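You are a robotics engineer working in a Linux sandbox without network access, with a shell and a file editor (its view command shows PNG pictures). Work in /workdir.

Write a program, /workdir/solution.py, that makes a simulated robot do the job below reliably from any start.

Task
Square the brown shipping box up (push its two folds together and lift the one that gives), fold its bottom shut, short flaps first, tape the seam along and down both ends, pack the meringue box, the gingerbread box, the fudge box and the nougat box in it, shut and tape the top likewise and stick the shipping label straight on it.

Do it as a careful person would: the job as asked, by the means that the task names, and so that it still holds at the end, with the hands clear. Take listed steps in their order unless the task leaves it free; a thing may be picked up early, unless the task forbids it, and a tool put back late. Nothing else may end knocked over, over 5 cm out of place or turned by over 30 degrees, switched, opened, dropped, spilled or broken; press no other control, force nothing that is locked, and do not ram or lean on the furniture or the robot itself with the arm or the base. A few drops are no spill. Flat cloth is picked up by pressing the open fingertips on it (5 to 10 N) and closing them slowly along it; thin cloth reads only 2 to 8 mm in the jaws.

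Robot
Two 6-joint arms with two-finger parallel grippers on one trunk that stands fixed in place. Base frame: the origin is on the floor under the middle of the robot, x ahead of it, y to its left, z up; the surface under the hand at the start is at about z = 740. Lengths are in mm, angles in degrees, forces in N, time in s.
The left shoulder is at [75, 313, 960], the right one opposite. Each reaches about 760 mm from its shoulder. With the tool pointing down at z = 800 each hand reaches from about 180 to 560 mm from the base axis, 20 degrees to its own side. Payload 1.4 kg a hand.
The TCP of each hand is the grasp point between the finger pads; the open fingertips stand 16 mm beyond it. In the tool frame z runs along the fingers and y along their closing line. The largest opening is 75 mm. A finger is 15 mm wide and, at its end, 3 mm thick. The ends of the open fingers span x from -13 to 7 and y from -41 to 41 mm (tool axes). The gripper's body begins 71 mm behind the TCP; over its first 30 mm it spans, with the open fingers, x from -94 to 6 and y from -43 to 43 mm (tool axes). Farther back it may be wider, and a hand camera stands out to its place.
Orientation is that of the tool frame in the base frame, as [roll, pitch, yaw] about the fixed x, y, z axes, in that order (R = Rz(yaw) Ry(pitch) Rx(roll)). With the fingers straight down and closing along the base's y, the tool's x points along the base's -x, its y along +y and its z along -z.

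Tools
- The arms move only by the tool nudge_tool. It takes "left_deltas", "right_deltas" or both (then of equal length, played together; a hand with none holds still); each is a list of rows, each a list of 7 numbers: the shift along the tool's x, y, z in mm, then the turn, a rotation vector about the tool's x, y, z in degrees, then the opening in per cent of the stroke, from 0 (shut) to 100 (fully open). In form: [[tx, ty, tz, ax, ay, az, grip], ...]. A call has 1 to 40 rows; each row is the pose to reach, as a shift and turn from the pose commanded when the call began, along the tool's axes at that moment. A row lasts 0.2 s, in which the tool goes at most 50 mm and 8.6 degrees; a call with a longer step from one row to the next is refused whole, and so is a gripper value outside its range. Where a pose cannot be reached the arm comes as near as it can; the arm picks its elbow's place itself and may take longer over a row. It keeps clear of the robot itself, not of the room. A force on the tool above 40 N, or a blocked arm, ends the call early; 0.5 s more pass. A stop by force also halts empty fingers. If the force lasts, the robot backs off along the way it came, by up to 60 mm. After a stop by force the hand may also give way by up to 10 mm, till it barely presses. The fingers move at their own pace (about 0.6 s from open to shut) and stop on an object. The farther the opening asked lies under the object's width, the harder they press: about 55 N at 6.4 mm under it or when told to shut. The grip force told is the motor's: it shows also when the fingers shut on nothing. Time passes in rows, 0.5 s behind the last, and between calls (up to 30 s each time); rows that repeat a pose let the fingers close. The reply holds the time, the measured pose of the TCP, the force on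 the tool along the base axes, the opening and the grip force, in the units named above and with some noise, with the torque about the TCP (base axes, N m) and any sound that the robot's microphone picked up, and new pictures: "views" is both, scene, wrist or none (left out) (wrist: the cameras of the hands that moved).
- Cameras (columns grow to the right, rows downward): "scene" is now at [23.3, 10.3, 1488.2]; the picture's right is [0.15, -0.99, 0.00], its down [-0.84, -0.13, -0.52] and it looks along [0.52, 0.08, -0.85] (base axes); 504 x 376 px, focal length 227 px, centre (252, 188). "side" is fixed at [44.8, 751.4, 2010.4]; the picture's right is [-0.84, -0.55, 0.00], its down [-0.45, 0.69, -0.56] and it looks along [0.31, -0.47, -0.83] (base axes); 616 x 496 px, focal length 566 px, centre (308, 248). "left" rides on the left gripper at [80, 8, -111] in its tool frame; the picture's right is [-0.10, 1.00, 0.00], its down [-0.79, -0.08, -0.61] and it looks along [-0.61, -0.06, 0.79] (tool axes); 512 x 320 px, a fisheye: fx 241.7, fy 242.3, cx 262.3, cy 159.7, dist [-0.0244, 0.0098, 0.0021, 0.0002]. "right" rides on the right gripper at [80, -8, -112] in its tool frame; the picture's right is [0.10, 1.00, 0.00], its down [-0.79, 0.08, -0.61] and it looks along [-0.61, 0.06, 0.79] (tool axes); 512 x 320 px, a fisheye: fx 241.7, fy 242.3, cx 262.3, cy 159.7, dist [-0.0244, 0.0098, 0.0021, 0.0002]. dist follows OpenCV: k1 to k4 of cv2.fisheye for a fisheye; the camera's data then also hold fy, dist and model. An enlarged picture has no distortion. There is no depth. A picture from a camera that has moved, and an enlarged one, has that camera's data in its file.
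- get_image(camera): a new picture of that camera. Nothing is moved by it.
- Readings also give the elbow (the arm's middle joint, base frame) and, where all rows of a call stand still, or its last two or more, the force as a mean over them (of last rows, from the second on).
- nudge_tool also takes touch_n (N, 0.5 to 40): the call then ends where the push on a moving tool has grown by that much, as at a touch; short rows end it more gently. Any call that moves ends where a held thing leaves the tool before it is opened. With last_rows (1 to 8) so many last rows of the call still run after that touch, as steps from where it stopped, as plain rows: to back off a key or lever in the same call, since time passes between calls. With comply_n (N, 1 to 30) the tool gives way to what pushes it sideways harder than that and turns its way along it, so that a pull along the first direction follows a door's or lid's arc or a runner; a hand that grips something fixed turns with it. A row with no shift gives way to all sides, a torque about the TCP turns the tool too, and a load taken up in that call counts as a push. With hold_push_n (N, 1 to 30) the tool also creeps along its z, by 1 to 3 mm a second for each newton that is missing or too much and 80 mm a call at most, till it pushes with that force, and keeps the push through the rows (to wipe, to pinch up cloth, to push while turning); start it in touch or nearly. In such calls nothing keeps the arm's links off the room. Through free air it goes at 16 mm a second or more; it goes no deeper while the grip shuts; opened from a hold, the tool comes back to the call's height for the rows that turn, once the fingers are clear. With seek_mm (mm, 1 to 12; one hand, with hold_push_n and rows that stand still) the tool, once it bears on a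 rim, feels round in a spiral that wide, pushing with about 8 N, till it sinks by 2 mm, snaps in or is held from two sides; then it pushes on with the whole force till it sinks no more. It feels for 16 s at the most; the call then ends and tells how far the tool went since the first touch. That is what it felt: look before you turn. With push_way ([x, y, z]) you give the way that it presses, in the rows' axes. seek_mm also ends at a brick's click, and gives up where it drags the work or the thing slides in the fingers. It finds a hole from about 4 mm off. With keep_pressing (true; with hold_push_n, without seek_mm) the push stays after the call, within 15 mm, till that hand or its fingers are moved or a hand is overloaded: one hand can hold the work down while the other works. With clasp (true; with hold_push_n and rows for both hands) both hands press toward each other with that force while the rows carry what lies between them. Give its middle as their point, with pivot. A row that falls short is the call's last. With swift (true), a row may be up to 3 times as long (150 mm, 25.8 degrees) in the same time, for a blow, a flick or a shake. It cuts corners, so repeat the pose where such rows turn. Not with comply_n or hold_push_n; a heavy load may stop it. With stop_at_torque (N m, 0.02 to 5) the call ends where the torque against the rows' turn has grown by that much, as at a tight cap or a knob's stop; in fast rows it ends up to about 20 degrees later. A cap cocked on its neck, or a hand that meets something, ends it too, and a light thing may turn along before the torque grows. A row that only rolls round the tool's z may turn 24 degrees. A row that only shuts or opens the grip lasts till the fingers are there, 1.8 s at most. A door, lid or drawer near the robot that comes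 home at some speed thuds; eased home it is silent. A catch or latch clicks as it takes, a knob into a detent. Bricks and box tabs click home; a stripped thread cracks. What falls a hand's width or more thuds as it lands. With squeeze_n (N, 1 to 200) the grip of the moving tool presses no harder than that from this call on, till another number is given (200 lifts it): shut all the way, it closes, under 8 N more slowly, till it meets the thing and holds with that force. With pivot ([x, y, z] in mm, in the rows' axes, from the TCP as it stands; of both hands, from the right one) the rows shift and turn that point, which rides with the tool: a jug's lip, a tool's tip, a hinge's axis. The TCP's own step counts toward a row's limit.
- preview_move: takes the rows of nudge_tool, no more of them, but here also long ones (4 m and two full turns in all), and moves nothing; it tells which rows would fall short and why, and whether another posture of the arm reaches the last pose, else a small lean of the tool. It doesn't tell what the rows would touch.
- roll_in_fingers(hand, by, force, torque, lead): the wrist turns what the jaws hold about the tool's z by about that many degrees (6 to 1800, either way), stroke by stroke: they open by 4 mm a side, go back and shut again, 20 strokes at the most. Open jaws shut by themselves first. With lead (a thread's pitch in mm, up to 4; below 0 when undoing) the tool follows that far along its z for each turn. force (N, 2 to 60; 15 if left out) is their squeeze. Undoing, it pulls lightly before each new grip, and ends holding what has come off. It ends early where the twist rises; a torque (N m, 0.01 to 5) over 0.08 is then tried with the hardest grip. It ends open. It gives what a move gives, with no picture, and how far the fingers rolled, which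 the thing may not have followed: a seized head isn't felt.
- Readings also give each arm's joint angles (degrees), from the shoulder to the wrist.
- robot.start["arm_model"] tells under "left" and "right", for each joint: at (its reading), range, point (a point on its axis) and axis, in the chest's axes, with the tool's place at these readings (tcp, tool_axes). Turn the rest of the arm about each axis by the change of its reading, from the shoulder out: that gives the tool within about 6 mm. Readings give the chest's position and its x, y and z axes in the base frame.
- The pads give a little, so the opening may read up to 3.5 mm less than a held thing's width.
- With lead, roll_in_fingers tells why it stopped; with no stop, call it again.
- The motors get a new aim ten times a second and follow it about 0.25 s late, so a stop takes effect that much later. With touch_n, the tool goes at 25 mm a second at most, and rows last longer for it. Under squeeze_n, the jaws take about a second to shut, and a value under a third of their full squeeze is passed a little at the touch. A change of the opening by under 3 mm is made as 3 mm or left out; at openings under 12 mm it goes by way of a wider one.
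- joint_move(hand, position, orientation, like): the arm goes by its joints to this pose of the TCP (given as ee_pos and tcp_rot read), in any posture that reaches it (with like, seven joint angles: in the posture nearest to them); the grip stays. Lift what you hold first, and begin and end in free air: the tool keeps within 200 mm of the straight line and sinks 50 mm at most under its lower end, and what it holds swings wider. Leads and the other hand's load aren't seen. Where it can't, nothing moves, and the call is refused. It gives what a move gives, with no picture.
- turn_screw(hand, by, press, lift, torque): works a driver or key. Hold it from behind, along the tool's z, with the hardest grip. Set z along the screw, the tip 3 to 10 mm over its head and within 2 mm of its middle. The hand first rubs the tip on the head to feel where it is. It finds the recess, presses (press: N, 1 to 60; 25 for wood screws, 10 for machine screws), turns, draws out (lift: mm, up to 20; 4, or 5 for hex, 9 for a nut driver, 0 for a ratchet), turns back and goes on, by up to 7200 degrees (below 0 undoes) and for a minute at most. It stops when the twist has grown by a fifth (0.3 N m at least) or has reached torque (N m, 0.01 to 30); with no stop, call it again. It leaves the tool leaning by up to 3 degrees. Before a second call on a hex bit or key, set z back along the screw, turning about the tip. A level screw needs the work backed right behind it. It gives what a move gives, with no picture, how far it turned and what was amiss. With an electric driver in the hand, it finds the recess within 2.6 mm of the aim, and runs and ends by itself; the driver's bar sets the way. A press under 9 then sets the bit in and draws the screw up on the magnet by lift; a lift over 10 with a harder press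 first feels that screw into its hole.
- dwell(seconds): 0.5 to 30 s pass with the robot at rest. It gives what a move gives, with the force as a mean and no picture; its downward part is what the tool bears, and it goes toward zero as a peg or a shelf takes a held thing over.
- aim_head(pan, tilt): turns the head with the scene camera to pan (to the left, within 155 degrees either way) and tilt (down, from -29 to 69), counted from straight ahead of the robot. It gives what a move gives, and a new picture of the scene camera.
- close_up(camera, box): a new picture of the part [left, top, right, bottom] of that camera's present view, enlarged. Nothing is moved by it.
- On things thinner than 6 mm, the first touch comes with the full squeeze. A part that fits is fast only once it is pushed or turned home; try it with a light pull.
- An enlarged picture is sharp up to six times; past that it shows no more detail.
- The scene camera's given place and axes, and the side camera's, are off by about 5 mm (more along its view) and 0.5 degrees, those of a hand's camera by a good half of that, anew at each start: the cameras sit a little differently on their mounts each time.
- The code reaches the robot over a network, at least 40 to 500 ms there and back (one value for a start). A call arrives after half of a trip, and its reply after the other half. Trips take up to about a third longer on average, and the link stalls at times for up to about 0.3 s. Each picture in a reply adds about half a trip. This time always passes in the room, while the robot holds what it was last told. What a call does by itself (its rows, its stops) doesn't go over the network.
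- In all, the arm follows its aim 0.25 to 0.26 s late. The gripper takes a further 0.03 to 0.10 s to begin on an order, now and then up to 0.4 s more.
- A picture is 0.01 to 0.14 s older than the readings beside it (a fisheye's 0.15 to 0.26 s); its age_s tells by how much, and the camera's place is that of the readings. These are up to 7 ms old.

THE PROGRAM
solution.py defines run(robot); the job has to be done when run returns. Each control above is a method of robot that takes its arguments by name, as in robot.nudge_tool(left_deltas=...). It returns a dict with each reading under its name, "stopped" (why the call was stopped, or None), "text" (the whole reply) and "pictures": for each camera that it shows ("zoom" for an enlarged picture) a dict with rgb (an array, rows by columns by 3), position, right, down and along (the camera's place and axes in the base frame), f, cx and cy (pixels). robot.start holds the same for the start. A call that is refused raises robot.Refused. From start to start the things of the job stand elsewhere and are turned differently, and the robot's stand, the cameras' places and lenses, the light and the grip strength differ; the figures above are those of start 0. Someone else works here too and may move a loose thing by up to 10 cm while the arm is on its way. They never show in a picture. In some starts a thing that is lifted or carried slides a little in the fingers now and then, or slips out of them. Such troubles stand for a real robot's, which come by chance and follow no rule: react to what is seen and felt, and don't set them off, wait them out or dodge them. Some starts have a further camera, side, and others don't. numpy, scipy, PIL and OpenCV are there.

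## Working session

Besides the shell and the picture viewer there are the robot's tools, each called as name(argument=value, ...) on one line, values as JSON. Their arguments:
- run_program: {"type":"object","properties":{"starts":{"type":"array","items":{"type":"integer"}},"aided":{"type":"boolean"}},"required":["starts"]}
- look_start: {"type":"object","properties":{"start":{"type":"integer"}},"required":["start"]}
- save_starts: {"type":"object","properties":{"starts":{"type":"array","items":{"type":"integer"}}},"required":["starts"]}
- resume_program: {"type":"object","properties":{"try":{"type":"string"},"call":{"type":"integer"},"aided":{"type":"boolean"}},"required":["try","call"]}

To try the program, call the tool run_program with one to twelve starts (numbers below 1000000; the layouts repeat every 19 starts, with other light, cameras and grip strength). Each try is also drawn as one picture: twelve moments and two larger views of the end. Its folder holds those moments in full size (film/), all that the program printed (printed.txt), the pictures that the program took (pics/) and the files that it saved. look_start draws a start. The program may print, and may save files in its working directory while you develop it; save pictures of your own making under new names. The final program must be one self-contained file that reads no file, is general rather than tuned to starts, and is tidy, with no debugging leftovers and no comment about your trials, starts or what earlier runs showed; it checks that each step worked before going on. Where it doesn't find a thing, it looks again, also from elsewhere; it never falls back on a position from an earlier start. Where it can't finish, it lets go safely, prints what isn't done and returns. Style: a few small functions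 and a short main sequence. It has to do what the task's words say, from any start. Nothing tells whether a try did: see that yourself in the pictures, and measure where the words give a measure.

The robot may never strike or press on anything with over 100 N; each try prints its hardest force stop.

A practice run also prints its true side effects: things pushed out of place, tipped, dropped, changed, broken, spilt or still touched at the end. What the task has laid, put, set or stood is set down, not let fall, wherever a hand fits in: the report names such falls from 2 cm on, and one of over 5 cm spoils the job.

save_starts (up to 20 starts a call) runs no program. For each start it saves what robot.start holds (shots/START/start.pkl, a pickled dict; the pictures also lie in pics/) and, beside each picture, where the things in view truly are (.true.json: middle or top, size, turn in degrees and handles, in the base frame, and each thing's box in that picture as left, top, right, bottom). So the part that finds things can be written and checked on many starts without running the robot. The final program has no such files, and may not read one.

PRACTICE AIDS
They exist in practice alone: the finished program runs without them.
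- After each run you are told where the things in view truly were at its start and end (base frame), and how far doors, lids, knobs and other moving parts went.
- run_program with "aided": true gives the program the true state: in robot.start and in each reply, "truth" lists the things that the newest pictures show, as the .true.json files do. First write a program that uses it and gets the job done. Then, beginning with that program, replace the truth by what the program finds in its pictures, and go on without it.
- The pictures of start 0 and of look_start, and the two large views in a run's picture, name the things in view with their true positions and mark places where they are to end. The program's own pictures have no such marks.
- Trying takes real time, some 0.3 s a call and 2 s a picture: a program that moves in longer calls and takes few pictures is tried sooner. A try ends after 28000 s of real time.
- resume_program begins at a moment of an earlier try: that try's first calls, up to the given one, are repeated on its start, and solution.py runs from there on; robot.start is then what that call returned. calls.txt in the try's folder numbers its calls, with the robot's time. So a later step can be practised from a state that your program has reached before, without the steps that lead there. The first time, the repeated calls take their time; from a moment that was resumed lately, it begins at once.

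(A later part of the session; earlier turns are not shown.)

```bash
cd /workdir; ls; ls src exp; wc -l src/*
```

```text
__pycache__
exp
l.sh
mk.sh
pics
runs
shots
solution.py
src
start0
tools
view
exp:
dev.py
e1.py
e10.py
e11.py
e12.py
e13.py
e14.py
e15.py
e16.py
e17.py
e18.py
e19.py
e2.py
e20.py
e21.py
e22.py
e23.py
e24.py
e25.py
e26.py
e27.py
e28.py
e29.py
e3.py
e30.py
e4.py
e5.py
e6.py
e7.py
e8.py
e9.py
kin.py
mot.py
poses45.npy

src:
a_geom.py
b_vision.py
c_robot.py
d_box.py
e_square.py
f_clasp.py
g_flaps.py
h_gun.py
   87 src/a_geom.py
  100 src/b_vision.py
  328 src/c_robot.py
   31 src/d_box.py
  102 src/e_square.py
   53 src/f_clasp.py
   52 src/g_flaps.py
   27 src/h_gun.py
  780 total
```

```bash
cd /workdir; cat src/a_geom.py src/c_robot.py
```

```text
"""Square up, tape, pack, close and label a shipping box with two soft arms."""
import cv2
import numpy as np
from scipy.optimize import least_squares
from scipy.spatial.transform import Rotation

TABLE = 740.0
HANDS = ("left", "right")
X, Y, Z = np.eye(3)


# ---------------------------------------------------------------- geometry

def unit(v):
    return np.asarray(v, float) / np.linalg.norm(v, axis=-1, keepdims=True)


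def frame(origin=(0, 0, 0), axes=np.eye(3)):
    T = np.eye(4)
    T[:3, :3], T[:3, 3] = axes, origin
    return T


def shift(x=0.0, y=0.0, z=0.0):
    return frame((x, y, z))


def turn(axis, degrees, about=(0, 0, 0)):
    R = cv2.Rodrigues(np.radians(np.asarray(axis, float) * degrees))[0]
    return frame(about - R @ about, R)


def aim(origin, z, x):
    """The frame with this z axis and its x axis as near to x as can be."""
    z = unit(z)
    x = unit(x - z * (z @ x))
    return frame(origin, np.c_[x, np.cross(z, x), z])


def at(T, points):
    return np.asarray(points, float) @ T[:3, :3].T + T[:3, 3]


def inv(T):
    return np.linalg.inv(T)


def rotvec(R):
    return Rotation.from_matrix(R[:3, :3]).as_rotvec(degrees=True)


def apart(A, B):
    """Distance and angle between two frames."""
    return np.linalg.norm(A[:3, 3] - B[:3, 3]), np.linalg.norm(rotvec(inv(A) @ B))


def between(A, B, t):
    T = A @ turn(rotvec(inv(A) @ B), t)
    T[:3, 3] = A[:3, 3] + (B[:3, 3] - A[:3, 3]) * t
    return T


def heading(v):
    return np.degrees(np.arctan2(v[1], v[0]))


def level(degrees):
    return turn(Z, degrees)[:3, 0]


def wrap(degrees, period=360):
    return (degrees + period / 2) % period - period / 2


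def sin(degrees):
    return np.sin(np.radians(degrees))


def cos(degrees):
    return np.cos(np.radians(degrees))


def block(T, low, high):
    """A cuboid as (frame at its middle, half sizes), from its corners in the frame T."""
    low, high = np.array(low, float), np.array(high, float)
    return T @ frame((low + high) / 2), np.abs(high - low) / 2


# ---------------------------------------------------------------- the arms

JOINTS = [0, 1, 3, 4, 5, 6]                           # the readings that belong to real joints
STIFFNESS = np.radians([80, 80, 80, 12, 12, 12]) * 1000  # N mm per degree
FRICTION = np.array([0.3, 0.9, 0.9, 0.9, 0.9, 0.7])   # degrees by which a joint trails its command
HOME = np.array([0.0, 0, 90, 0, 90, 0])               # upper arm upright, hand straight ahead
PARKED = np.array([-42.0, 0, 95, 75, 90, 0])
SHOWN = np.array([[26, 54, 48, 79, 90, 35], [-17, 40, 66, 75, 38, -102], [-27, 36, 70, 67, 42, 16],
                  [-39, 6, 125, 54, 45, 1], [1, 1, 103, 76, 90, 44], [8, -23, 131, 43, 36, -66],
                  [6, -43, 159, 13, 36, -87], [44, -10, 153, -38, 56, -68], [24, 21, 115, -27, 39, -56],
                  [20, 30, 90, 35, 50, -30]], float)   # postures in which the head sees both fingertips
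TIP = 16.0                                            # a hand's frame lies this far beyond the TCP


class GiveUp(Exception):
    """A step can't be done."""


def hand(tip, toward=0, pitch=90, roll=0, lean=0):
    """A hand frame whose fingers point along this heading and so far down, leaning to the right.

    Unrolled, the camera is below the hand; a roll of 90 takes it to the left.
    """
    return frame(tip) @ turn(Z, toward) @ turn(X, lean) @ turn(Y, 90 + pitch) @ turn(Z, roll)


def hand_blocks(T, opening=75):
    """The room that a hand takes up."""
    side = opening / 2
    return [block(T, low, high) for low, high in (
        ((-30, -side - 8, -35), (6, side + 8, 0)), ((-65, -side - 18, -60), (6, side + 18, -35)),
        ((-100, -side - 42, -125), (8, side + 42, -60)), ((-80, -36, -250), (0, 36, -125)),
        ((0, -25, -160), (112, 25, -105)))]


class Arm:
    """One arm: its geometry, how far it truly is from its readings, and what it was last told."""

    def __init__(self, start, side):
        model, chest = start["arm_model"][side], np.array(start["chest position"])
        self.zero, self.limits = np.array(model["at"])[JOINTS], np.array(model["range"])[JOINTS].T
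        self.pivots, self.axes = np.array(model["point"])[JOINTS] + chest, unit(np.array(model["axis"])[JOINTS])
        self.tool = aim(model["tcp"] + chest, *np.array(model["tool_axes"])[[2, 0]])
        self.home = self.chain(HOME)
        self.error = np.zeros(9)                      # joint offsets and a shift of the shoulder
        self.read = self.goal = self.told = np.array(start[side + "_joint angles"])[JOINTS]
        self.lead, self.bias = np.zeros(6), np.zeros(6)
        self.push, self.grip = np.zeros(3), 100.0
        self.point = np.zeros(3)                      # where in the hand's frame the push is exerted
        self.load = (np.zeros(3), 0.0)                # the middle and the weight of what it holds

    def chain(self, q):
        """The TCP's frame, the joints' places and their axes, as the robot reckons them."""
        T, pivots, axes = np.eye(4), [], []
        for pivot, axis, angle in zip(self.pivots, self.axes, q - self.zero):
            pivots.append(at(T, pivot))
            axes.append(T[:3, :3] @ axis)
            T = T @ turn(axis, angle, pivot)
        return T @ self.tool, np.array(pivots), np.array(axes)

    def pose(self, q):
        """Where the hand truly is at these readings."""
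        return frame(self.error[6:]) @ self.chain(q + self.error[:6])[0] @ shift(z=TIP)

    def jacobian(self, q, point):
        """How far a point of the hand moves for a degree of each joint."""
        T, pivots, axes = self.chain(q + self.error[:6])
        return np.radians(np.cross(axes, at(T, TIP * Z + point) - pivots)).T

    def solve(self, T):
        """The readings that put the hand at T, and by how much T lies beyond the arm's length."""
        home, (base, shoulder, elbow, pitch, yaw, roll), axes = self.home
        motion, hand_way = frame(-self.error[6:]) @ T @ inv(home @ shift(z=TIP)), axes[0, 2]
        wrist = at(motion, (yaw[0], roll[1], roll[2])) - base
        down, left, spin = Rotation.from_matrix((turn(Z, -heading(wrist)) @ motion)[:3, :3]).as_euler("YZX", True)
        upper, fore, span = (complex(v[0], v[2]) for v in (
            elbow - shoulder, pitch - elbow, (np.hypot(*wrist[:2]), 0, wrist[2]) + base - shoulder
            - (yaw - pitch)[0] * np.array([cos(down), 0, -sin(down)])))
        bend = np.arccos(np.clip((abs(span) ** 2 - abs(upper) ** 2 - abs(fore) ** 2) / abs(2 * upper * fore), -1, 1))
        first = np.angle((abs(upper) + abs(fore) * np.exp(-1j * bend)) * upper / span, True)
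        second = np.degrees(bend) + np.angle(fore / upper, True)
        q = HOME + (hand_way * heading(wrist), first, second, down - first - second, -hand_way * left, hand_way * spin)
        return q - self.error[:6], max(abs(span) - abs(upper) - abs(fore) + 4, 0)

    def strain(self, path):
        """How ill a list of poses suits the arm: 0 if all are easy, over 14 if one can't be reached."""
        worst = 0
        for T in np.reshape(path, (-1, 4, 4)):
            q, beyond = self.solve(T)
            room = np.minimum(q - self.limits[0], self.limits[1] - q).min()
            wrist, camera = at(T, [(0, 0, -186), (85, 0, -130)])[:, 0]
            worst = max(worst, beyond + max(14 - room, 0) + max(205 - wrist, 135 - camera, 0))
        return worst

    def give(self, q):
        """How far the soft joints must be told beyond q to bear the load and push as wanted."""
        middle, weight = self.load
        return np.degrees(self.push @ self.jacobian(q, self.point) + weight * self.jacobian(q, middle)[2]) / STIFFNESS

    def firmer(self, most):
        """The push, up to most, that takes up the better part of what the tip lags behind its goal."""
        J = self.jacobian(self.goal, self.point)
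        softness = J * np.degrees(1 / STIFFNESS) @ J.T + np.eye(3)
        push = self.push + 0.8 * np.linalg.solve(softness, at(self.pose(self.goal) - self.pose(self.read), self.point))
        return push * min(1, most / np.linalg.norm(push))

    def command(self, q):
        """The command that brings the arm to q, ahead of it by the joints' friction."""
        self.lead, self.goal = np.clip(self.lead + 6 * (q - self.goal), -FRICTION, FRICTION), q
        return np.clip(q + self.lead + self.bias + self.give(q), *self.limits)

    def blocks(self):
        pivots = self.chain(self.read + self.error[:6])[1] + self.error[6:]
        links = [block(aim(a, b - a, X + Y), (-42, -42, -35), (42, 42, np.linalg.norm(b - a) + 35))
                 for a, b in zip(pivots[1:5], pivots[2:])]
        return links + hand_blocks(self.pose(self.read), 0.75 * self.grip)


class Rig:
    """The robot, moved by true poses of its fingertips."""

    def __init__(self, robot):
        self.robot, self.last = robot, robot.start
        self.arms = {side: Arm(robot.start, side) for side in HANDS}
        self.camera, self.camera_error = robot.start["pictures"]["scene"], np.eye(4)

    def note(self, reply):
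        self.last = reply
        for side, arm in self.arms.items():
            arm.read = np.array(reply[side + "_joint angles"])[JOINTS]
        return reply

    def pose(self, side):
        return self.arms[side].pose(self.arms[side].read)

    def goal(self, side):
        return self.arms[side].pose(self.arms[side].goal)

    def opening(self, side):
        return self.last[side + "_opening"]

    def anchor(self, side):
        """Tell the arm to stay where it is, so that its command is known."""
        arm = self.arms[side]
        q = arm.read
        T = arm.chain(q)[0]
        angles = Rotation.from_matrix(T[:3, :3]).as_euler("xyz", degrees=True)
        self.note(self.robot.joint_move(hand=side, position=T[:3, 3].tolist(), orientation=angles.tolist()))
        arm.told = arm.goal = q
        arm.lead, arm.bias, arm.push = np.zeros(6), np.zeros(6), np.zeros(3)

    def play(self, commands, **options):
        """Send equally long lists of joint commands as rows, split where a step is too long."""
        rows = {side: [] for side in commands}
        for step in zip(*commands.values()):
            ends = {side: ((rows[side] or [self.arms[side].told])[-1], q) for side, q in zip(commands, step)}
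            size = max(np.max(np.array(apart(*map(self.arms[side].pose, pair))) / (46, 7.8))
                       for side, pair in ends.items())
            for side, (a, b) in ends.items():
                rows[side] += list(np.linspace(a, b, int(size) + 2)[1:])
        for first in range(0, len(rows[side]), 40):
            deltas = {}
            for side in rows:
                arm, part = self.arms[side], rows[side][first:first + 40]
                base = inv(arm.chain(arm.told)[0])
                deltas[side + "_deltas"] = [[*D[:3, 3].tolist(), *rotvec(D).tolist(), arm.grip]
                                            for D in (base @ arm.chain(q)[0] for q in part)]
                arm.told = part[-1]
            reply = self.note(self.robot.nudge_tool(**deltas, **options))
            if reply["stopped"] or "short" in reply["text"]:
                log("STOP", reply["stopped"], [line for line in reply["text"].splitlines() if "short" in line])
                for side in rows:
                    self.anchor(side)
                return False
        return True

    def move(self, paths, speed=150, push=None):
        """Take the hands through their lists of poses, straight from one to the next, at speed mm/s.

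        push gives for a hand the force that its tip is to exert by the end of the first leg.
        """
        paths = {side: [self.goal(side), *np.reshape(path, (-1, 4, 4))] for side, path in paths.items()}
        commands = {side: [] for side in paths}
        for leg in zip(*(zip(path, path[1:]) for path in paths.values())):
            size = max(max(far, 5 * angle) for far, angle in (apart(*ends) for ends in leg))
            count = max(int(size / (0.2 * speed)) + 1, 4 if push else 1)
            for side, ends in zip(paths, leg):
                arm = self.arms[side]
                pushes = np.linspace(arm.push, (push or {}).get(side, arm.push), count + 1)
                for i in range(1, count + 1):
                    q, miss = arm.solve(between(*ends, i / count))
                    if miss > 2 or (q < arm.limits[0]).any() or (q > arm.limits[1]).any():
                        unreach(side, round(miss), q)
                    q = np.clip(q, arm.limits[0] + 1, arm.limits[1] - 1)
                    arm.push = pushes[i]
                    commands[side].append(arm.command(q))
            push = None
        return self.play(commands)

    def easiest(self, side, options, plan):
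        """Of the options, the earliest whose planned poses suit the arm about as well as any."""
        best = (np.inf, None)
        for i, option in enumerate(options):
            if best[0] > i / 2:
                best = min(best, (self.arms[side].strain(plan(option)) + i / 2, i))
        log("easiest", side, options[best[1]], round(best[0], 1))
        return options[best[1]]

    def swing(self, postures):
        """Take the arms to these joint angles, each joint at an even pace."""
        count = int(max(np.abs(q - self.arms[side].goal).max() for side, q in postures.items()) / 6) + 1
        return self.play({side: [self.arms[side].command(step)
                                 for step in np.linspace(self.arms[side].goal, q, count + 1)[1:]]
                          for side, q in postures.items()})

    def settle(self, *sides):
        """In free air, correct the commands till the hands stand where they should."""
        for _ in range(4):
            commands = {}
            for side in sides:
                arm = self.arms[side]
                miss = arm.goal - arm.read
                if apart(self.pose(side), self.goal(side))[0] > 1.5 or np.abs(miss).max() > 0.7:
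                    off = np.abs(miss) > 0.15
                    lead = np.where(off, FRICTION * np.sign(miss), arm.lead)
                    q = arm.told + off * (miss + 0.8 * (lead - arm.lead) * (lead * arm.lead <= 0))
                    arm.lead, arm.bias = lead, q - arm.goal - lead - arm.give(arm.goal)
                    commands[side] = [np.clip(q, *arm.limits)] * 2
            if not commands:
                return
            self.play(commands)

    def grip(self, openings, squeeze=200):
        """Open or shut the fingers to so many millimetres."""
        for side, opening in openings.items():
            self.arms[side].grip = float(np.clip(opening / 0.75, 0, 100))
        self.play({side: [self.arms[side].told] * 4 for side in openings}, squeeze_n=squeeze)

    def rest(self, seconds=0.6):
        self.note(self.robot.dwell(seconds=seconds))

    def corrected(self, picture):
        axes = {k: self.camera_error[:3, :3] @ picture[k] for k in ("right", "down", "along")}
        return {**picture, **axes, "position": at(self.camera_error, picture["position"])}

    def look(self, point, radius):
        """A close-up from the head of what lies within radius of a point."""
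        view, point = self.corrected(self.camera), np.array(point, float)
        size = np.array(view["rgb"].shape[1::-1])
        half = np.minimum(size / size[1] * radius * scale(view, point), size / 2).astype(int)
        middle = np.clip(project(view, point), half, size - half).astype(int)
        reply = self.robot.close_up(camera="scene", box=np.r_[middle - half, middle + half].tolist())
        return self.corrected(reply["pictures"]["zoom"])

    def blocks(self):
        return [b for arm in self.arms.values() for b in arm.blocks()]


# ---------------------------------------------------------------- calibration

def finger_corners(side, opening):
    """The corners of the last 36 mm of a finger in the hand's frame: four at its tip, then four behind."""
    section = np.array([[5, 0, 0], [-6, 0, 0], [5, 2.5, 0], [-6, 2, 0],
                        [5.5, 0, -36], [-37, 0, -36], [5.5, 9.5, -36], [-37, 9, -36]])
    return (section + (0, opening / 2, 0)) * (1, side, 1)


def finger_match(picture, corners, reach):
    """How well a dark finger with these corners fits, for every shift of up to reach pixels."""
    pixels = project(picture, corners)
    low = np.floor(pixels.min(0)).astype(int) - 8
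    size = np.ceil(pixels.max(0)).astype(int) + 8 - low
    shape, root = np.zeros(size[::-1] * 3, np.uint8), np.ones(size[::-1], np.uint8)
    cv2.fillConvexPoly(shape, cv2.convexHull((((pixels - low) * 3 + 1) * 16).astype(np.int32)), 255, shift=4)
    cv2.fillConvexPoly(root, cv2.convexHull((pixels[4:] - low).astype(np.int32)), 0)
    shape = cv2.GaussianBlur(cv2.resize(shape, tuple(size), interpolation=cv2.INTER_AREA) / 255, (0, 0), 1)
    weight = np.clip(cv2.distanceTransform(root, cv2.DIST_L2, 3) / 8 - 0.5, 0, 1)
    outline = (-np.dstack(np.gradient(shape)) * weight[..., None]).astype(np.float32)
    slope = np.dstack(np.gradient(cv2.GaussianBlur(np.log(picture["rgb"].max(2) + np.float32(10)), (0, 0), 0.8)))
    slope /= np.linalg.norm(slope, axis=2, keepdims=True) + 0.1
    window = cv2.warpAffine(slope, np.c_[np.eye(2), reach - low], tuple(size + 2 * reach))
    return cv2.matchTemplate(window, outline, cv2.TM_CCORR) / np.linalg.norm(outline, axis=2).sum()


def find_fingertips(picture, T, opening, reach, slack):
    """The pixels of both fingertips, sought within reach mm of the pose T; None if they don't show."""
    reach, slack = (int(mm * scale(picture, T[:3, 3])) for mm in (reach, slack))
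    fingers = [at(T, finger_corners(side, opening)) for side in (-1, 1)]
    fits = [finger_match(picture, corners, reach + slack) for corners in fingers]
    both = sum(cv2.dilate(fit, np.ones((2 * slack + 1,) * 2)) for fit in fits)[slack:-slack, slack:-slack]
    u, v = cv2.minMaxLoc(cv2.GaussianBlur(both, (0, 0), 2))[3]
    peaks = [cv2.minMaxLoc(fit[v:v + 2 * slack + 1, u:u + 2 * slack + 1]) for fit in fits]
    if min(peak[1] for peak in peaks) < 0.33:
        return None
    return np.array([project(picture, corners[:4].mean(0)) + peak[3] + (u, v) - reach - slack
                     for corners, peak in zip(fingers, peaks)])


def fit_arm(arm, views):
    """Find an arm's errors from (readings, opening, picture) views of its fingertips; True if they agree."""
    def misses(error):
        arm.error, found = error, []
        for q, opening, picture, pixels in seen:
            tips = at(arm.pose(q), [finger_corners(side, opening)[:4].mean(0) for side in (-1, 1)])
            miss = (project(picture, tips) - pixels) / scale(picture, tips[0])
            found += [miss.mean(0), (miss[0] - miss[1]) / 0.6]
        return np.concatenate(found + [error / (1, 1.5, 1.5, 4, 3, 3, 20, 10, 8)])

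    for reach, slack in ((38, 5), (12, 3), (4, 2)):
        seen = [(q, opening, picture, find_fingertips(picture, arm.pose(q), opening, reach, slack))
                for q, opening, picture in views]
        seen = [view for view in seen if view[3] is not None]
        fit = least_squares(misses, arm.error, loss="soft_l1")
        arm.error = fit.x
    log("cal", len(seen), fit.fun[:-9].std(), fit.x)
    return len(seen) >= 6 and np.median(np.abs(fit.fun)) < 1.5


def show_fingers(rig, side):
    views = []
    for q in SHOWN:
        rig.swing({side: q})
        rig.rest()
        views.append((rig.arms[side].read, rig.opening(side), rig.look(rig.pose(side)[:3, 3], 80)))
    rig.swing({side: PARKED})
    return views
```

```bash
cd /workdir; cat src/b_vision.py src/d_box.py src/e_square.py src/f_clasp.py src/g_flaps.py src/h_gun.py
```

```text
# ---------------------------------------------------------------- pictures

def project(picture, points):
    d = (points - picture["position"]) @ np.array([picture[k] for k in ("right", "down", "along")]).T
    return picture["f"] * d[..., :2] / d[..., 2:] + (picture["cx"], picture["cy"])


def unproject(picture, pixels, height):
    """The points at this height that lie behind these pixels."""
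    d = (np.asarray(pixels, float) - (picture["cx"], picture["cy"])) / picture["f"]
    ray = d @ np.array([picture["right"], picture["down"]]) + picture["along"]
    return picture["position"] + ray * (height - picture["position"][2]) / ray[..., 2:]


def scale(picture, point):
    """Pixels to the millimetre at a point."""
    return picture["f"] / ((point - picture["position"]) @ picture["along"])


def hidden(picture, points, blocks):
    """Which points lie behind one of the blocks."""
    covered = np.zeros(len(points), bool)
    for T, half in blocks:
        start = at(inv(T), points)
        way = unit(at(inv(T), picture["position"]) - start) + 1e-9
        ends = np.array([(-half - start) / way, (half - start) / way])
        covered |= ends.max(0).min(1) > np.maximum(ends.min(0).max(1), 0) + 0.3
    return covered


def block_edges(blocks, shortest=10):
    lines = []
    for T, half in blocks:
        for i in np.flatnonzero(2 * half > shortest):
            for signs in ((1, 1), (1, -1), (-1, 1), (-1, -1)):
                lines.append(at(T, [np.insert(signs, i, end) * half for end in (-1, 1)]))
    return lines


def dotted(lines, spacing=9):
    """Points along lines, and the lines' directions there."""
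    points, ways = [], []
    for a, b in lines:
        n = max(1, int(np.linalg.norm(b - a) / spacing))
        points += [a + (b - a) * (i + 0.5) / n for i in range(n)]
        ways += [unit(b - a)] * n
    return np.array(points), np.array(ways)


class Edges:
    """How strongly a picture shows an edge, for each pixel and each of 12 directions."""

    def __init__(self, picture):
        self.picture, self.widened = picture, {}
        light = np.log(cv2.GaussianBlur(picture["rgb"].astype(np.float32), (0, 0), 0.8) + 12)
        warmth = 2.5 * cv2.GaussianBlur(light[..., 0] - light[..., 2], (0, 0), 0.8)
        down, right = np.gradient(np.dstack([light.mean(2), warmth]), axis=(0, 1))
        self.maps = []
        for angle in np.arange(12) * 15:
            across, along = down * cos(angle) - right * sin(angle), down * sin(angle) + right * cos(angle)
            step = np.maximum(np.abs(across) - np.abs(along), 0).max(2) ** 2
            self.maps.append((step / (step + 0.04 ** 2)).astype(np.float32))

    def read(self, points, ways, slack):
        """Edge strength at points with these directions, if each may be off by slack pixels."""
        if slack not in self.widened:
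            square = np.ones((2 * slack + 1,) * 2)
            self.widened[slack] = np.pad([cv2.GaussianBlur(cv2.dilate(m, square), (0, 0), 0.5 + slack / 2)
                                          for m in self.maps], ((0, 0), (1, 1), (1, 1)))
        maps, pixels = self.widened[slack], project(self.picture, points)
        d = project(self.picture, points + ways) - pixels
        direction = np.rint(np.arctan2(d[..., 1], d[..., 0]) * 12 / np.pi).astype(int) % 12
        u, v = (np.clip(pixels[..., i] + 1.5, 0, maps.shape[2 - i] - 1).astype(int) for i in (0, 1))
        return maps[direction, v, u]


def locate(edges, lines, guess, spread, blocks=(), others=()):
    """The pose near guess at which a model's lines lie best on a picture's edges, and how well (0 to 1).

    spread bounds the shifts along and turns about the model's axes; blocks are the model's own solids
    and others those of the room that may hide it.
    """
    points, ways = dotted(lines)
    seen = ~hidden(edges.picture, at(guess, points), [(guess @ T, half) for T, half in blocks] + list(others))
    if seen.sum() < 10:
        return guess, 0.0
    points, ways = points[seen], ways[seen]
    lever = np.r_[1, 1, 1, np.full(3, np.radians(np.linalg.norm(points, axis=1).mean()))]
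    random, best, reach = np.random.default_rng(0), np.zeros((1, 6)), np.array(spread, float)
    for step, count in ((5, 16000), (3, 3000), (1.5, 1500), (0.7, 800), (0.3, 600)):
        tries = best[random.integers(len(best), size=count)] + random.uniform(-1, 1, (count, 6)) * reach
        R = guess[:3, :3] @ Rotation.from_rotvec(tries[:, 3:], degrees=True).as_matrix()
        some = slice(None, None, 1 + len(points) * count // 2000000)
        fit = edges.read(points[some] @ R.transpose(0, 2, 1) + at(guess, tries[:, None, :3]),
                         ways[some] @ R.transpose(0, 2, 1), int(step * scale(edges.picture, guess[:3, 3]))).mean(1)
        best, reach = tries[np.argsort(-fit)[:count // 100]], np.minimum(reach, 1.5 * step / lever)
    found = best.mean(0)
    return guess @ frame(found[:3]) @ turn(found[3:], 1), fit.max()


# ---------------------------------------------------------------- the box

# The box's frame: x along the seam, y across it, z out of the end that is worked on.
LONG, SHORT, DEEP, FLAP, CARD = 110.0, 80.0, 51.0, 80.0, 4.0


def walls(skew=90):
    """The frames of front, right, back and left wall (y inward), with their half widths."""
    lean = SHORT * np.array([cos(skew), sin(skew), 0])
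    return [(frame(-lean), LONG), (shift(LONG) @ turn(Z, skew), SHORT),
            (frame(lean) @ turn(Z, 180), LONG), (shift(-LONG) @ turn(Z, 180 + skew), SHORT)]


def flap_frame(wall, fold, end=1, skew=90):
    """The frame at a flap's crease: z toward its free edge, y out of its inner face."""
    W, _ = walls(skew)[wall]
    return W @ turn(Y, 90 - 90 * end) @ shift(z=DEEP - CARD * (wall % 2)) @ turn(X, -fold)


def flap_block(wall, fold, end=1, skew=90):
    half = walls()[wall][1] - CARD
    return block(flap_frame(wall, fold, end, skew), (-half, -CARD, 0), (half, 0, FLAP))


def box_blocks(near=(0,) * 4, far=(0,) * 4, skew=90):
    """The box's panels, with the flaps of its two ends folded by these angles."""
    panels = [block(W, (-half, -CARD, -DEEP + CARD * (i % 2)), (half, 0, DEEP - CARD * (i % 2)))
              for i, (W, half) in enumerate(walls(skew))]
    return panels + [flap_block(i, folds[i], end, skew) for end, folds in ((1, near), (-1, far)) for i in range(4)]



# ---------------------------------------------------------------- squaring up

# A bench frame lies on the table under the flat box: x away from the robot, y toward the left fold.
FOLD, SLOT, JAW = LONG + SHORT, LONG - SHORT, 37.5


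def lying(skew):
    """The frame of the box in a bench frame under the middle of its front wall."""
    return aim((0, -SHORT * cos(skew), CARD + SHORT * sin(skew)), -X, -Y)


def find_flat(rig, bench, radius, spread):
    model = box_blocks(skew=3)
    mount = shift(y=SHORT) @ lying(3)
    T, fit = locate(Edges(rig.look(bench[:3, 3], radius)), block_edges(model), bench @ mount,
                    (spread[0], 0, spread[0], 0, spread[1], 0), model, rig.blocks())
    log("flat", (T @ inv(mount))[:3, 3], fit)
    return T @ inv(mount)


def prise(rig, bench):
    """Spread the fingers in the slot between two flaps and lift, so that the folds leave their dead centre."""
    along = -68 if bench[0, 3] > 385 else 64
    pose = lambda y, z: bench @ hand((along, y, z), pitch=87)
    tip = lambda: at(inv(bench), rig.pose("left")[:3, 3])
    rig.move({"left": [pose(SLOT, 130), pose(SLOT, 30)]})
    drift = 0
    for y in SLOT + np.array([0, 2, -2, 4, -4, 1, -1, 6, -6]):
        rig.move({"left": pose(y - drift, 22)}, speed=40)
        rig.settle("left")
        rig.move({"left": pose(y - drift, 0)}, speed=30)
        rig.rest()
        log("hop", y, tip())
        if tip()[2] < 7.5:
            break
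        drift += 0.7 * (tip()[1] - y)
    else:
        return
    y = tip()[1]
    rig.move({"left": pose(y, 5)})
    rig.grip({"left": 14})
    rig.move({"left": [pose(y, 50), pose(y + 5, 100)]}, speed=50)
    rig.rest(6)
    dev(rig, "lifted")
    rig.grip({"left": 0})
    for z in range(110, 190, 10):
        dev(rig, "z%d %.1f %.1f" % (z, rig.opening("left"), rig.last["left_gripper_force"]))
        if rig.last["left_gripper_force"] > 10:
            break
        rig.move({"left": pose(y + 5, z)}, speed=50)
        rig.rest(3)
    rig.move({"left": pose(y + 60, 170)})


def erect(rig, bench, over=152):
    """Push the folds together, lift the right one and take it past square, since the card springs back."""
    def slide(skew):
        return 2 * SHORT * (1 - cos(min(skew, 85)))

    def stop(skew, pitch):
        tip = (-15, FOLD + 2 - slide(skew), np.interp(skew, (15, 30), (-3, 8)))
        return bench @ hand(tip, pitch=pitch, lean=-np.interp(skew, (20, 85, 115), (0, 33, 53)))

    def fork(skew, pitch):
        fold = np.array([-15, -SLOT - slide(skew) - 2 * SHORT * cos(skew), 2 * SHORT * sin(skew) + 2 * CARD])
        behind = np.interp(skew, (3, 90, 120, 152), (2, 3, 11, 24))
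        return bench @ hand(fold - (0, behind, 15), pitch=pitch, lean=22) @ shift(y=20)

    pitches = (85, 78, 70, 62, 54, 92)
    a = rig.easiest("left", pitches, lambda pitch: [stop(skew, pitch) for skew in (3, 55, 115)])
    b = rig.easiest("right", pitches, lambda pitch: [fork(skew, pitch) for skew in (3, 90, over)])
    left = bench[:3, 1]
    out = {"left": frame(9 * left) @ stop(3, a), "right": frame(-9 * left) @ fork(3, b)}
    rig.grip({"left": 0, "right": 40})
    rig.move({side: [shift(z=140) @ T, shift(z=25) @ T] for side, T in out.items()})
    rig.settle(*HANDS)
    rig.move({side: shift(z=-3) @ T for side, T in out.items()}, speed=40)
    rig.rest()
    dev(rig, "down")
    rig.move({"left": stop(3, a), "right": fork(3, b)}, push={"left": -4 * left - 2 * Z, "right": 4 * left})
    dev(rig, "squeeze")
    for skew, ahead, down in ((12, 4, 0), (25, 4, 0.5), (40, 4, 1), (55, 4, 1.5), (70, 4, 2), (85, 4, 3),
                              (100, 4, 4), (115, 3, 6)):
        rig.move({"left": stop(skew, a), "right": fork(skew, b)}, speed=60,
                 push={"left": -ahead * left, "right": ahead * left - down * Z})
        dev(rig, "th%d" % skew)
    rig.move({"right": fork(115, b)}, push={"right": left - 7 * Z})
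    dev(rig, "top")
    rig.move({"left": [frame(30 * left) @ stop(115, a), frame(110 * left + 130 * Z) @ stop(100, a)]},
             push={"left": np.zeros(3)})
    dev(rig, "leftoff")
    for skew, down in ((125, 5), (140, 3), (over, 2.5)):
        rig.move({"right": fork(skew, b)}, speed=60, push={"right": 0.5 * left - down * Z})
        dev(rig, "th%d" % skew)
    rig.rest(18)
    dev(rig, "held")
    rig.move({"right": [fork(skew, b) for skew in (140, 125, 110)]}, speed=60, push={"right": np.zeros(3)})
    dev(rig, "back")
    rig.move({"right": [fork(95, b), frame(40 * Z - 40 * left) @ fork(90, b)]}, speed=60)
    dev(rig, "free")

# ---------------------------------------------------------------- moving the box

# A seat is a level frame at the box's middle: y along the seam, x away from the robot.
WAYS = {"left": 1, "right": -1}
STANDING = aim((0, 0, 0), Z, -Y)


def clasping(seat, tilt, gap=0):
    """Both hands with their shut tips at the middle of the box's end walls."""
    return {side: seat @ shift(y=way * (LONG + CARD + 2 + gap)) @ turn(Y, tilt) @ hand((0, 0, 0), -45 * way, 0)
            for side, way in WAYS.items()}


def squeeze(rig, seat, tilt, force, speed=80):
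    rig.move(clasping(seat, tilt), speed, {side: -way * force * seat[:3, 1] for side, way in WAYS.items()})


def clasp(rig, seat, tilt):
    rig.grip(dict.fromkeys(HANDS, 0))
    rig.move({side: [shift(z=130) @ T, T] for side, T in clasping(seat, tilt, 22).items()})
    rig.settle(*HANDS)
    squeeze(rig, seat, tilt, 0, 40)
    squeeze(rig, seat, tilt, 7)


def unclasp(rig, seat, tilt):
    squeeze(rig, seat, tilt, 0)
    rig.move(clasping(seat, tilt, 25), 60)
    rig.move({side: shift(z=130) @ T for side, T in clasping(seat, 60, 60).items()})


def upend(rig, hold, landing, sweep):
    """Lift the box by a point off its middle, so that it swings round under it, and set it down at landing.

    sweep is how far its corners lie from that point.
    """
    def over(T, height):
        return shift(z=TABLE + height - T[2, 3]) @ T

    clasp(rig, hold, 45)
    dev(rig, "clasp")
    squeeze(rig, over(between(hold, landing, 0.3), sweep - 25), 52, 7, 40)
    dev(rig, "lift")
    squeeze(rig, over(between(hold, landing, 0.6), sweep + 15), 60, 7, 30)
    dev(rig, "lift2")
    rig.rest(3)
    squeeze(rig, over(landing @ shift(-10), sweep + 12), 72, 6, 40)
    dev(rig, "turned")
    squeeze(rig, shift(z=-8) @ landing, 72, 5, 30)
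    dev(rig, "down")
    unclasp(rig, shift(z=-4) @ landing, 72)
    dev(rig, "free")

# ---------------------------------------------------------------- the flaps

OPEN, SHUT = (0,) * 4, (90,) * 4


def find_box(rig, seat, upper, lower, spread=(30, 12)):
    """The seat of the standing box, whose upper and lower flaps are folded by these angles."""
    edges, found = Edges(rig.look(seat[:3, 3] + 25 * Z, 200)), []
    for skew in (90, 86, 94):
        model = box_blocks(upper, lower, skew)
        T, fit = locate(edges, block_edges(model), seat @ STANDING, (spread[0], spread[0], 0, 0, 0, spread[1]),
                        model, rig.blocks())
        found.append((fit, skew, T @ inv(STANDING)))
        log("box", skew, T[:3, 3], round(heading(T[:3, 1]), 1), round(fit, 2))
    return max(found, key=lambda f: f[0])[2]


def fold(rig, seat, grips, angles, hold):
    """Fold two opposite flaps together, so that their pushes cancel, and hold them till the creases set.

    grips gives for each hand its wall, its place on the flap and its attitude.
    """
    def hands(angle, gap=0):
        return {side: frame(at(seat @ STANDING @ flap_frame(wall, angle), (along, -CARD - 2 - gap, radius)))
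                @ frame(axes=seat[:3, :3]) @ attitude for side, (wall, along, radius, attitude) in grips.items()}

    rig.move({side: [shift(z=45) @ T, T] for side, T in hands(0, 18).items()})
    rig.settle(*HANDS)
    dev(rig, "by")
    rig.move(hands(0), speed=40)
    for before, angle in zip(angles, angles[1:]):
        swivel = {side: turn(at(frame(axes=(seat @ STANDING @ flap_frame(wall, 0))[:3, :3]), X), before - angle)
                  for side, (wall, *_) in grips.items()}
        rig.move(hands(angle), speed=40, push={side: at(swivel[side], rig.arms[side].firmer(9)) for side in HANDS})
        log([(rig.arms[side].push, (rig.goal(side) - rig.pose(side))[:3, 3]) for side in HANDS])
        dev(rig, "f%d" % angle)
    rig.rest(hold)
    dev(rig, "held")
    rig.move(hands(angles[-1] - 40), speed=40, push=dict.fromkeys(HANDS, np.zeros(3)))
    rig.move({side: frame(way * 60 * seat[:3, 1] + 130 * Z) @ rig.goal(side) for side, way in WAYS.items()})
    dev(rig, "free")


def fold_short(rig, seat):
    fold(rig, seat, {"left": (3, 0, 58, hand((0, 0, 0), 0, 68, lean=-26)),
                     "right": (1, 0, 58, hand((0, 0, 0), 0, 60, lean=26))}, (0,10,20,30,45,60,75,90,105,120,132,136), 15)


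def fold_long(rig, seat):
    fold(rig, seat, {"left": (2, 22, 58, hand((0, 0, 0), 0, 85, lean=-45)),
                     "right": (0, 22, 58, hand((0, 0, 0), 0, 65, lean=45))}, (0,10,20,30,45,60,75,88,90), 15)

# ---------------------------------------------------------------- the tape gun

# The gun's frame lies in the middle of its handle: x toward the roller, z up as it lies on the table.
ROLL, ROLLER, GUN_LEVEL = np.array([121.0, 24, 0]), np.array([229.0, -34, 0]), TABLE + 29


def ring(middle, radius, count=24):
    points = [middle + radius * level(angle) for angle in np.linspace(0, 360, count + 1)]
    return list(zip(points, points[1:]))


def gun_model():
    """The gun's edges, and blocks that fill it."""
    handle = block(np.eye(4), (-64, -11, -16), (64, 11, 16))
    solids = [block(frame(middle) @ turn(Z, angle), (-0.9 * radius, -0.37 * radius, -24),
                    (0.9 * radius, 0.37 * radius, 24))
              for middle, radius in ((ROLL, 54), (ROLLER, 12)) for angle in (0, 45, 90, 135)]
    lines = ring(ROLL + 24 * Z, 54) + ring(ROLL + 24 * Z, 38) + ring(ROLL - 24 * Z, 54) + ring(ROLLER + 25 * Z, 12, 8)
    return block_edges([handle]) + lines, solids + [handle]


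def find_gun(rig, guess, spread, others=()):
    lines, solids = gun_model()
    T, fit = locate(Edges(rig.look(at(guess, 85 * X), 190)), lines, guess, spread, solids, rig.blocks() + list(others))
    log("gun", T[:3, 3], round(heading(T[:3, 0]), 1), round(fit, 2), "rel", (inv(guess) @ T)[:3, 3], rotvec(inv(guess) @ T))
    return T
```

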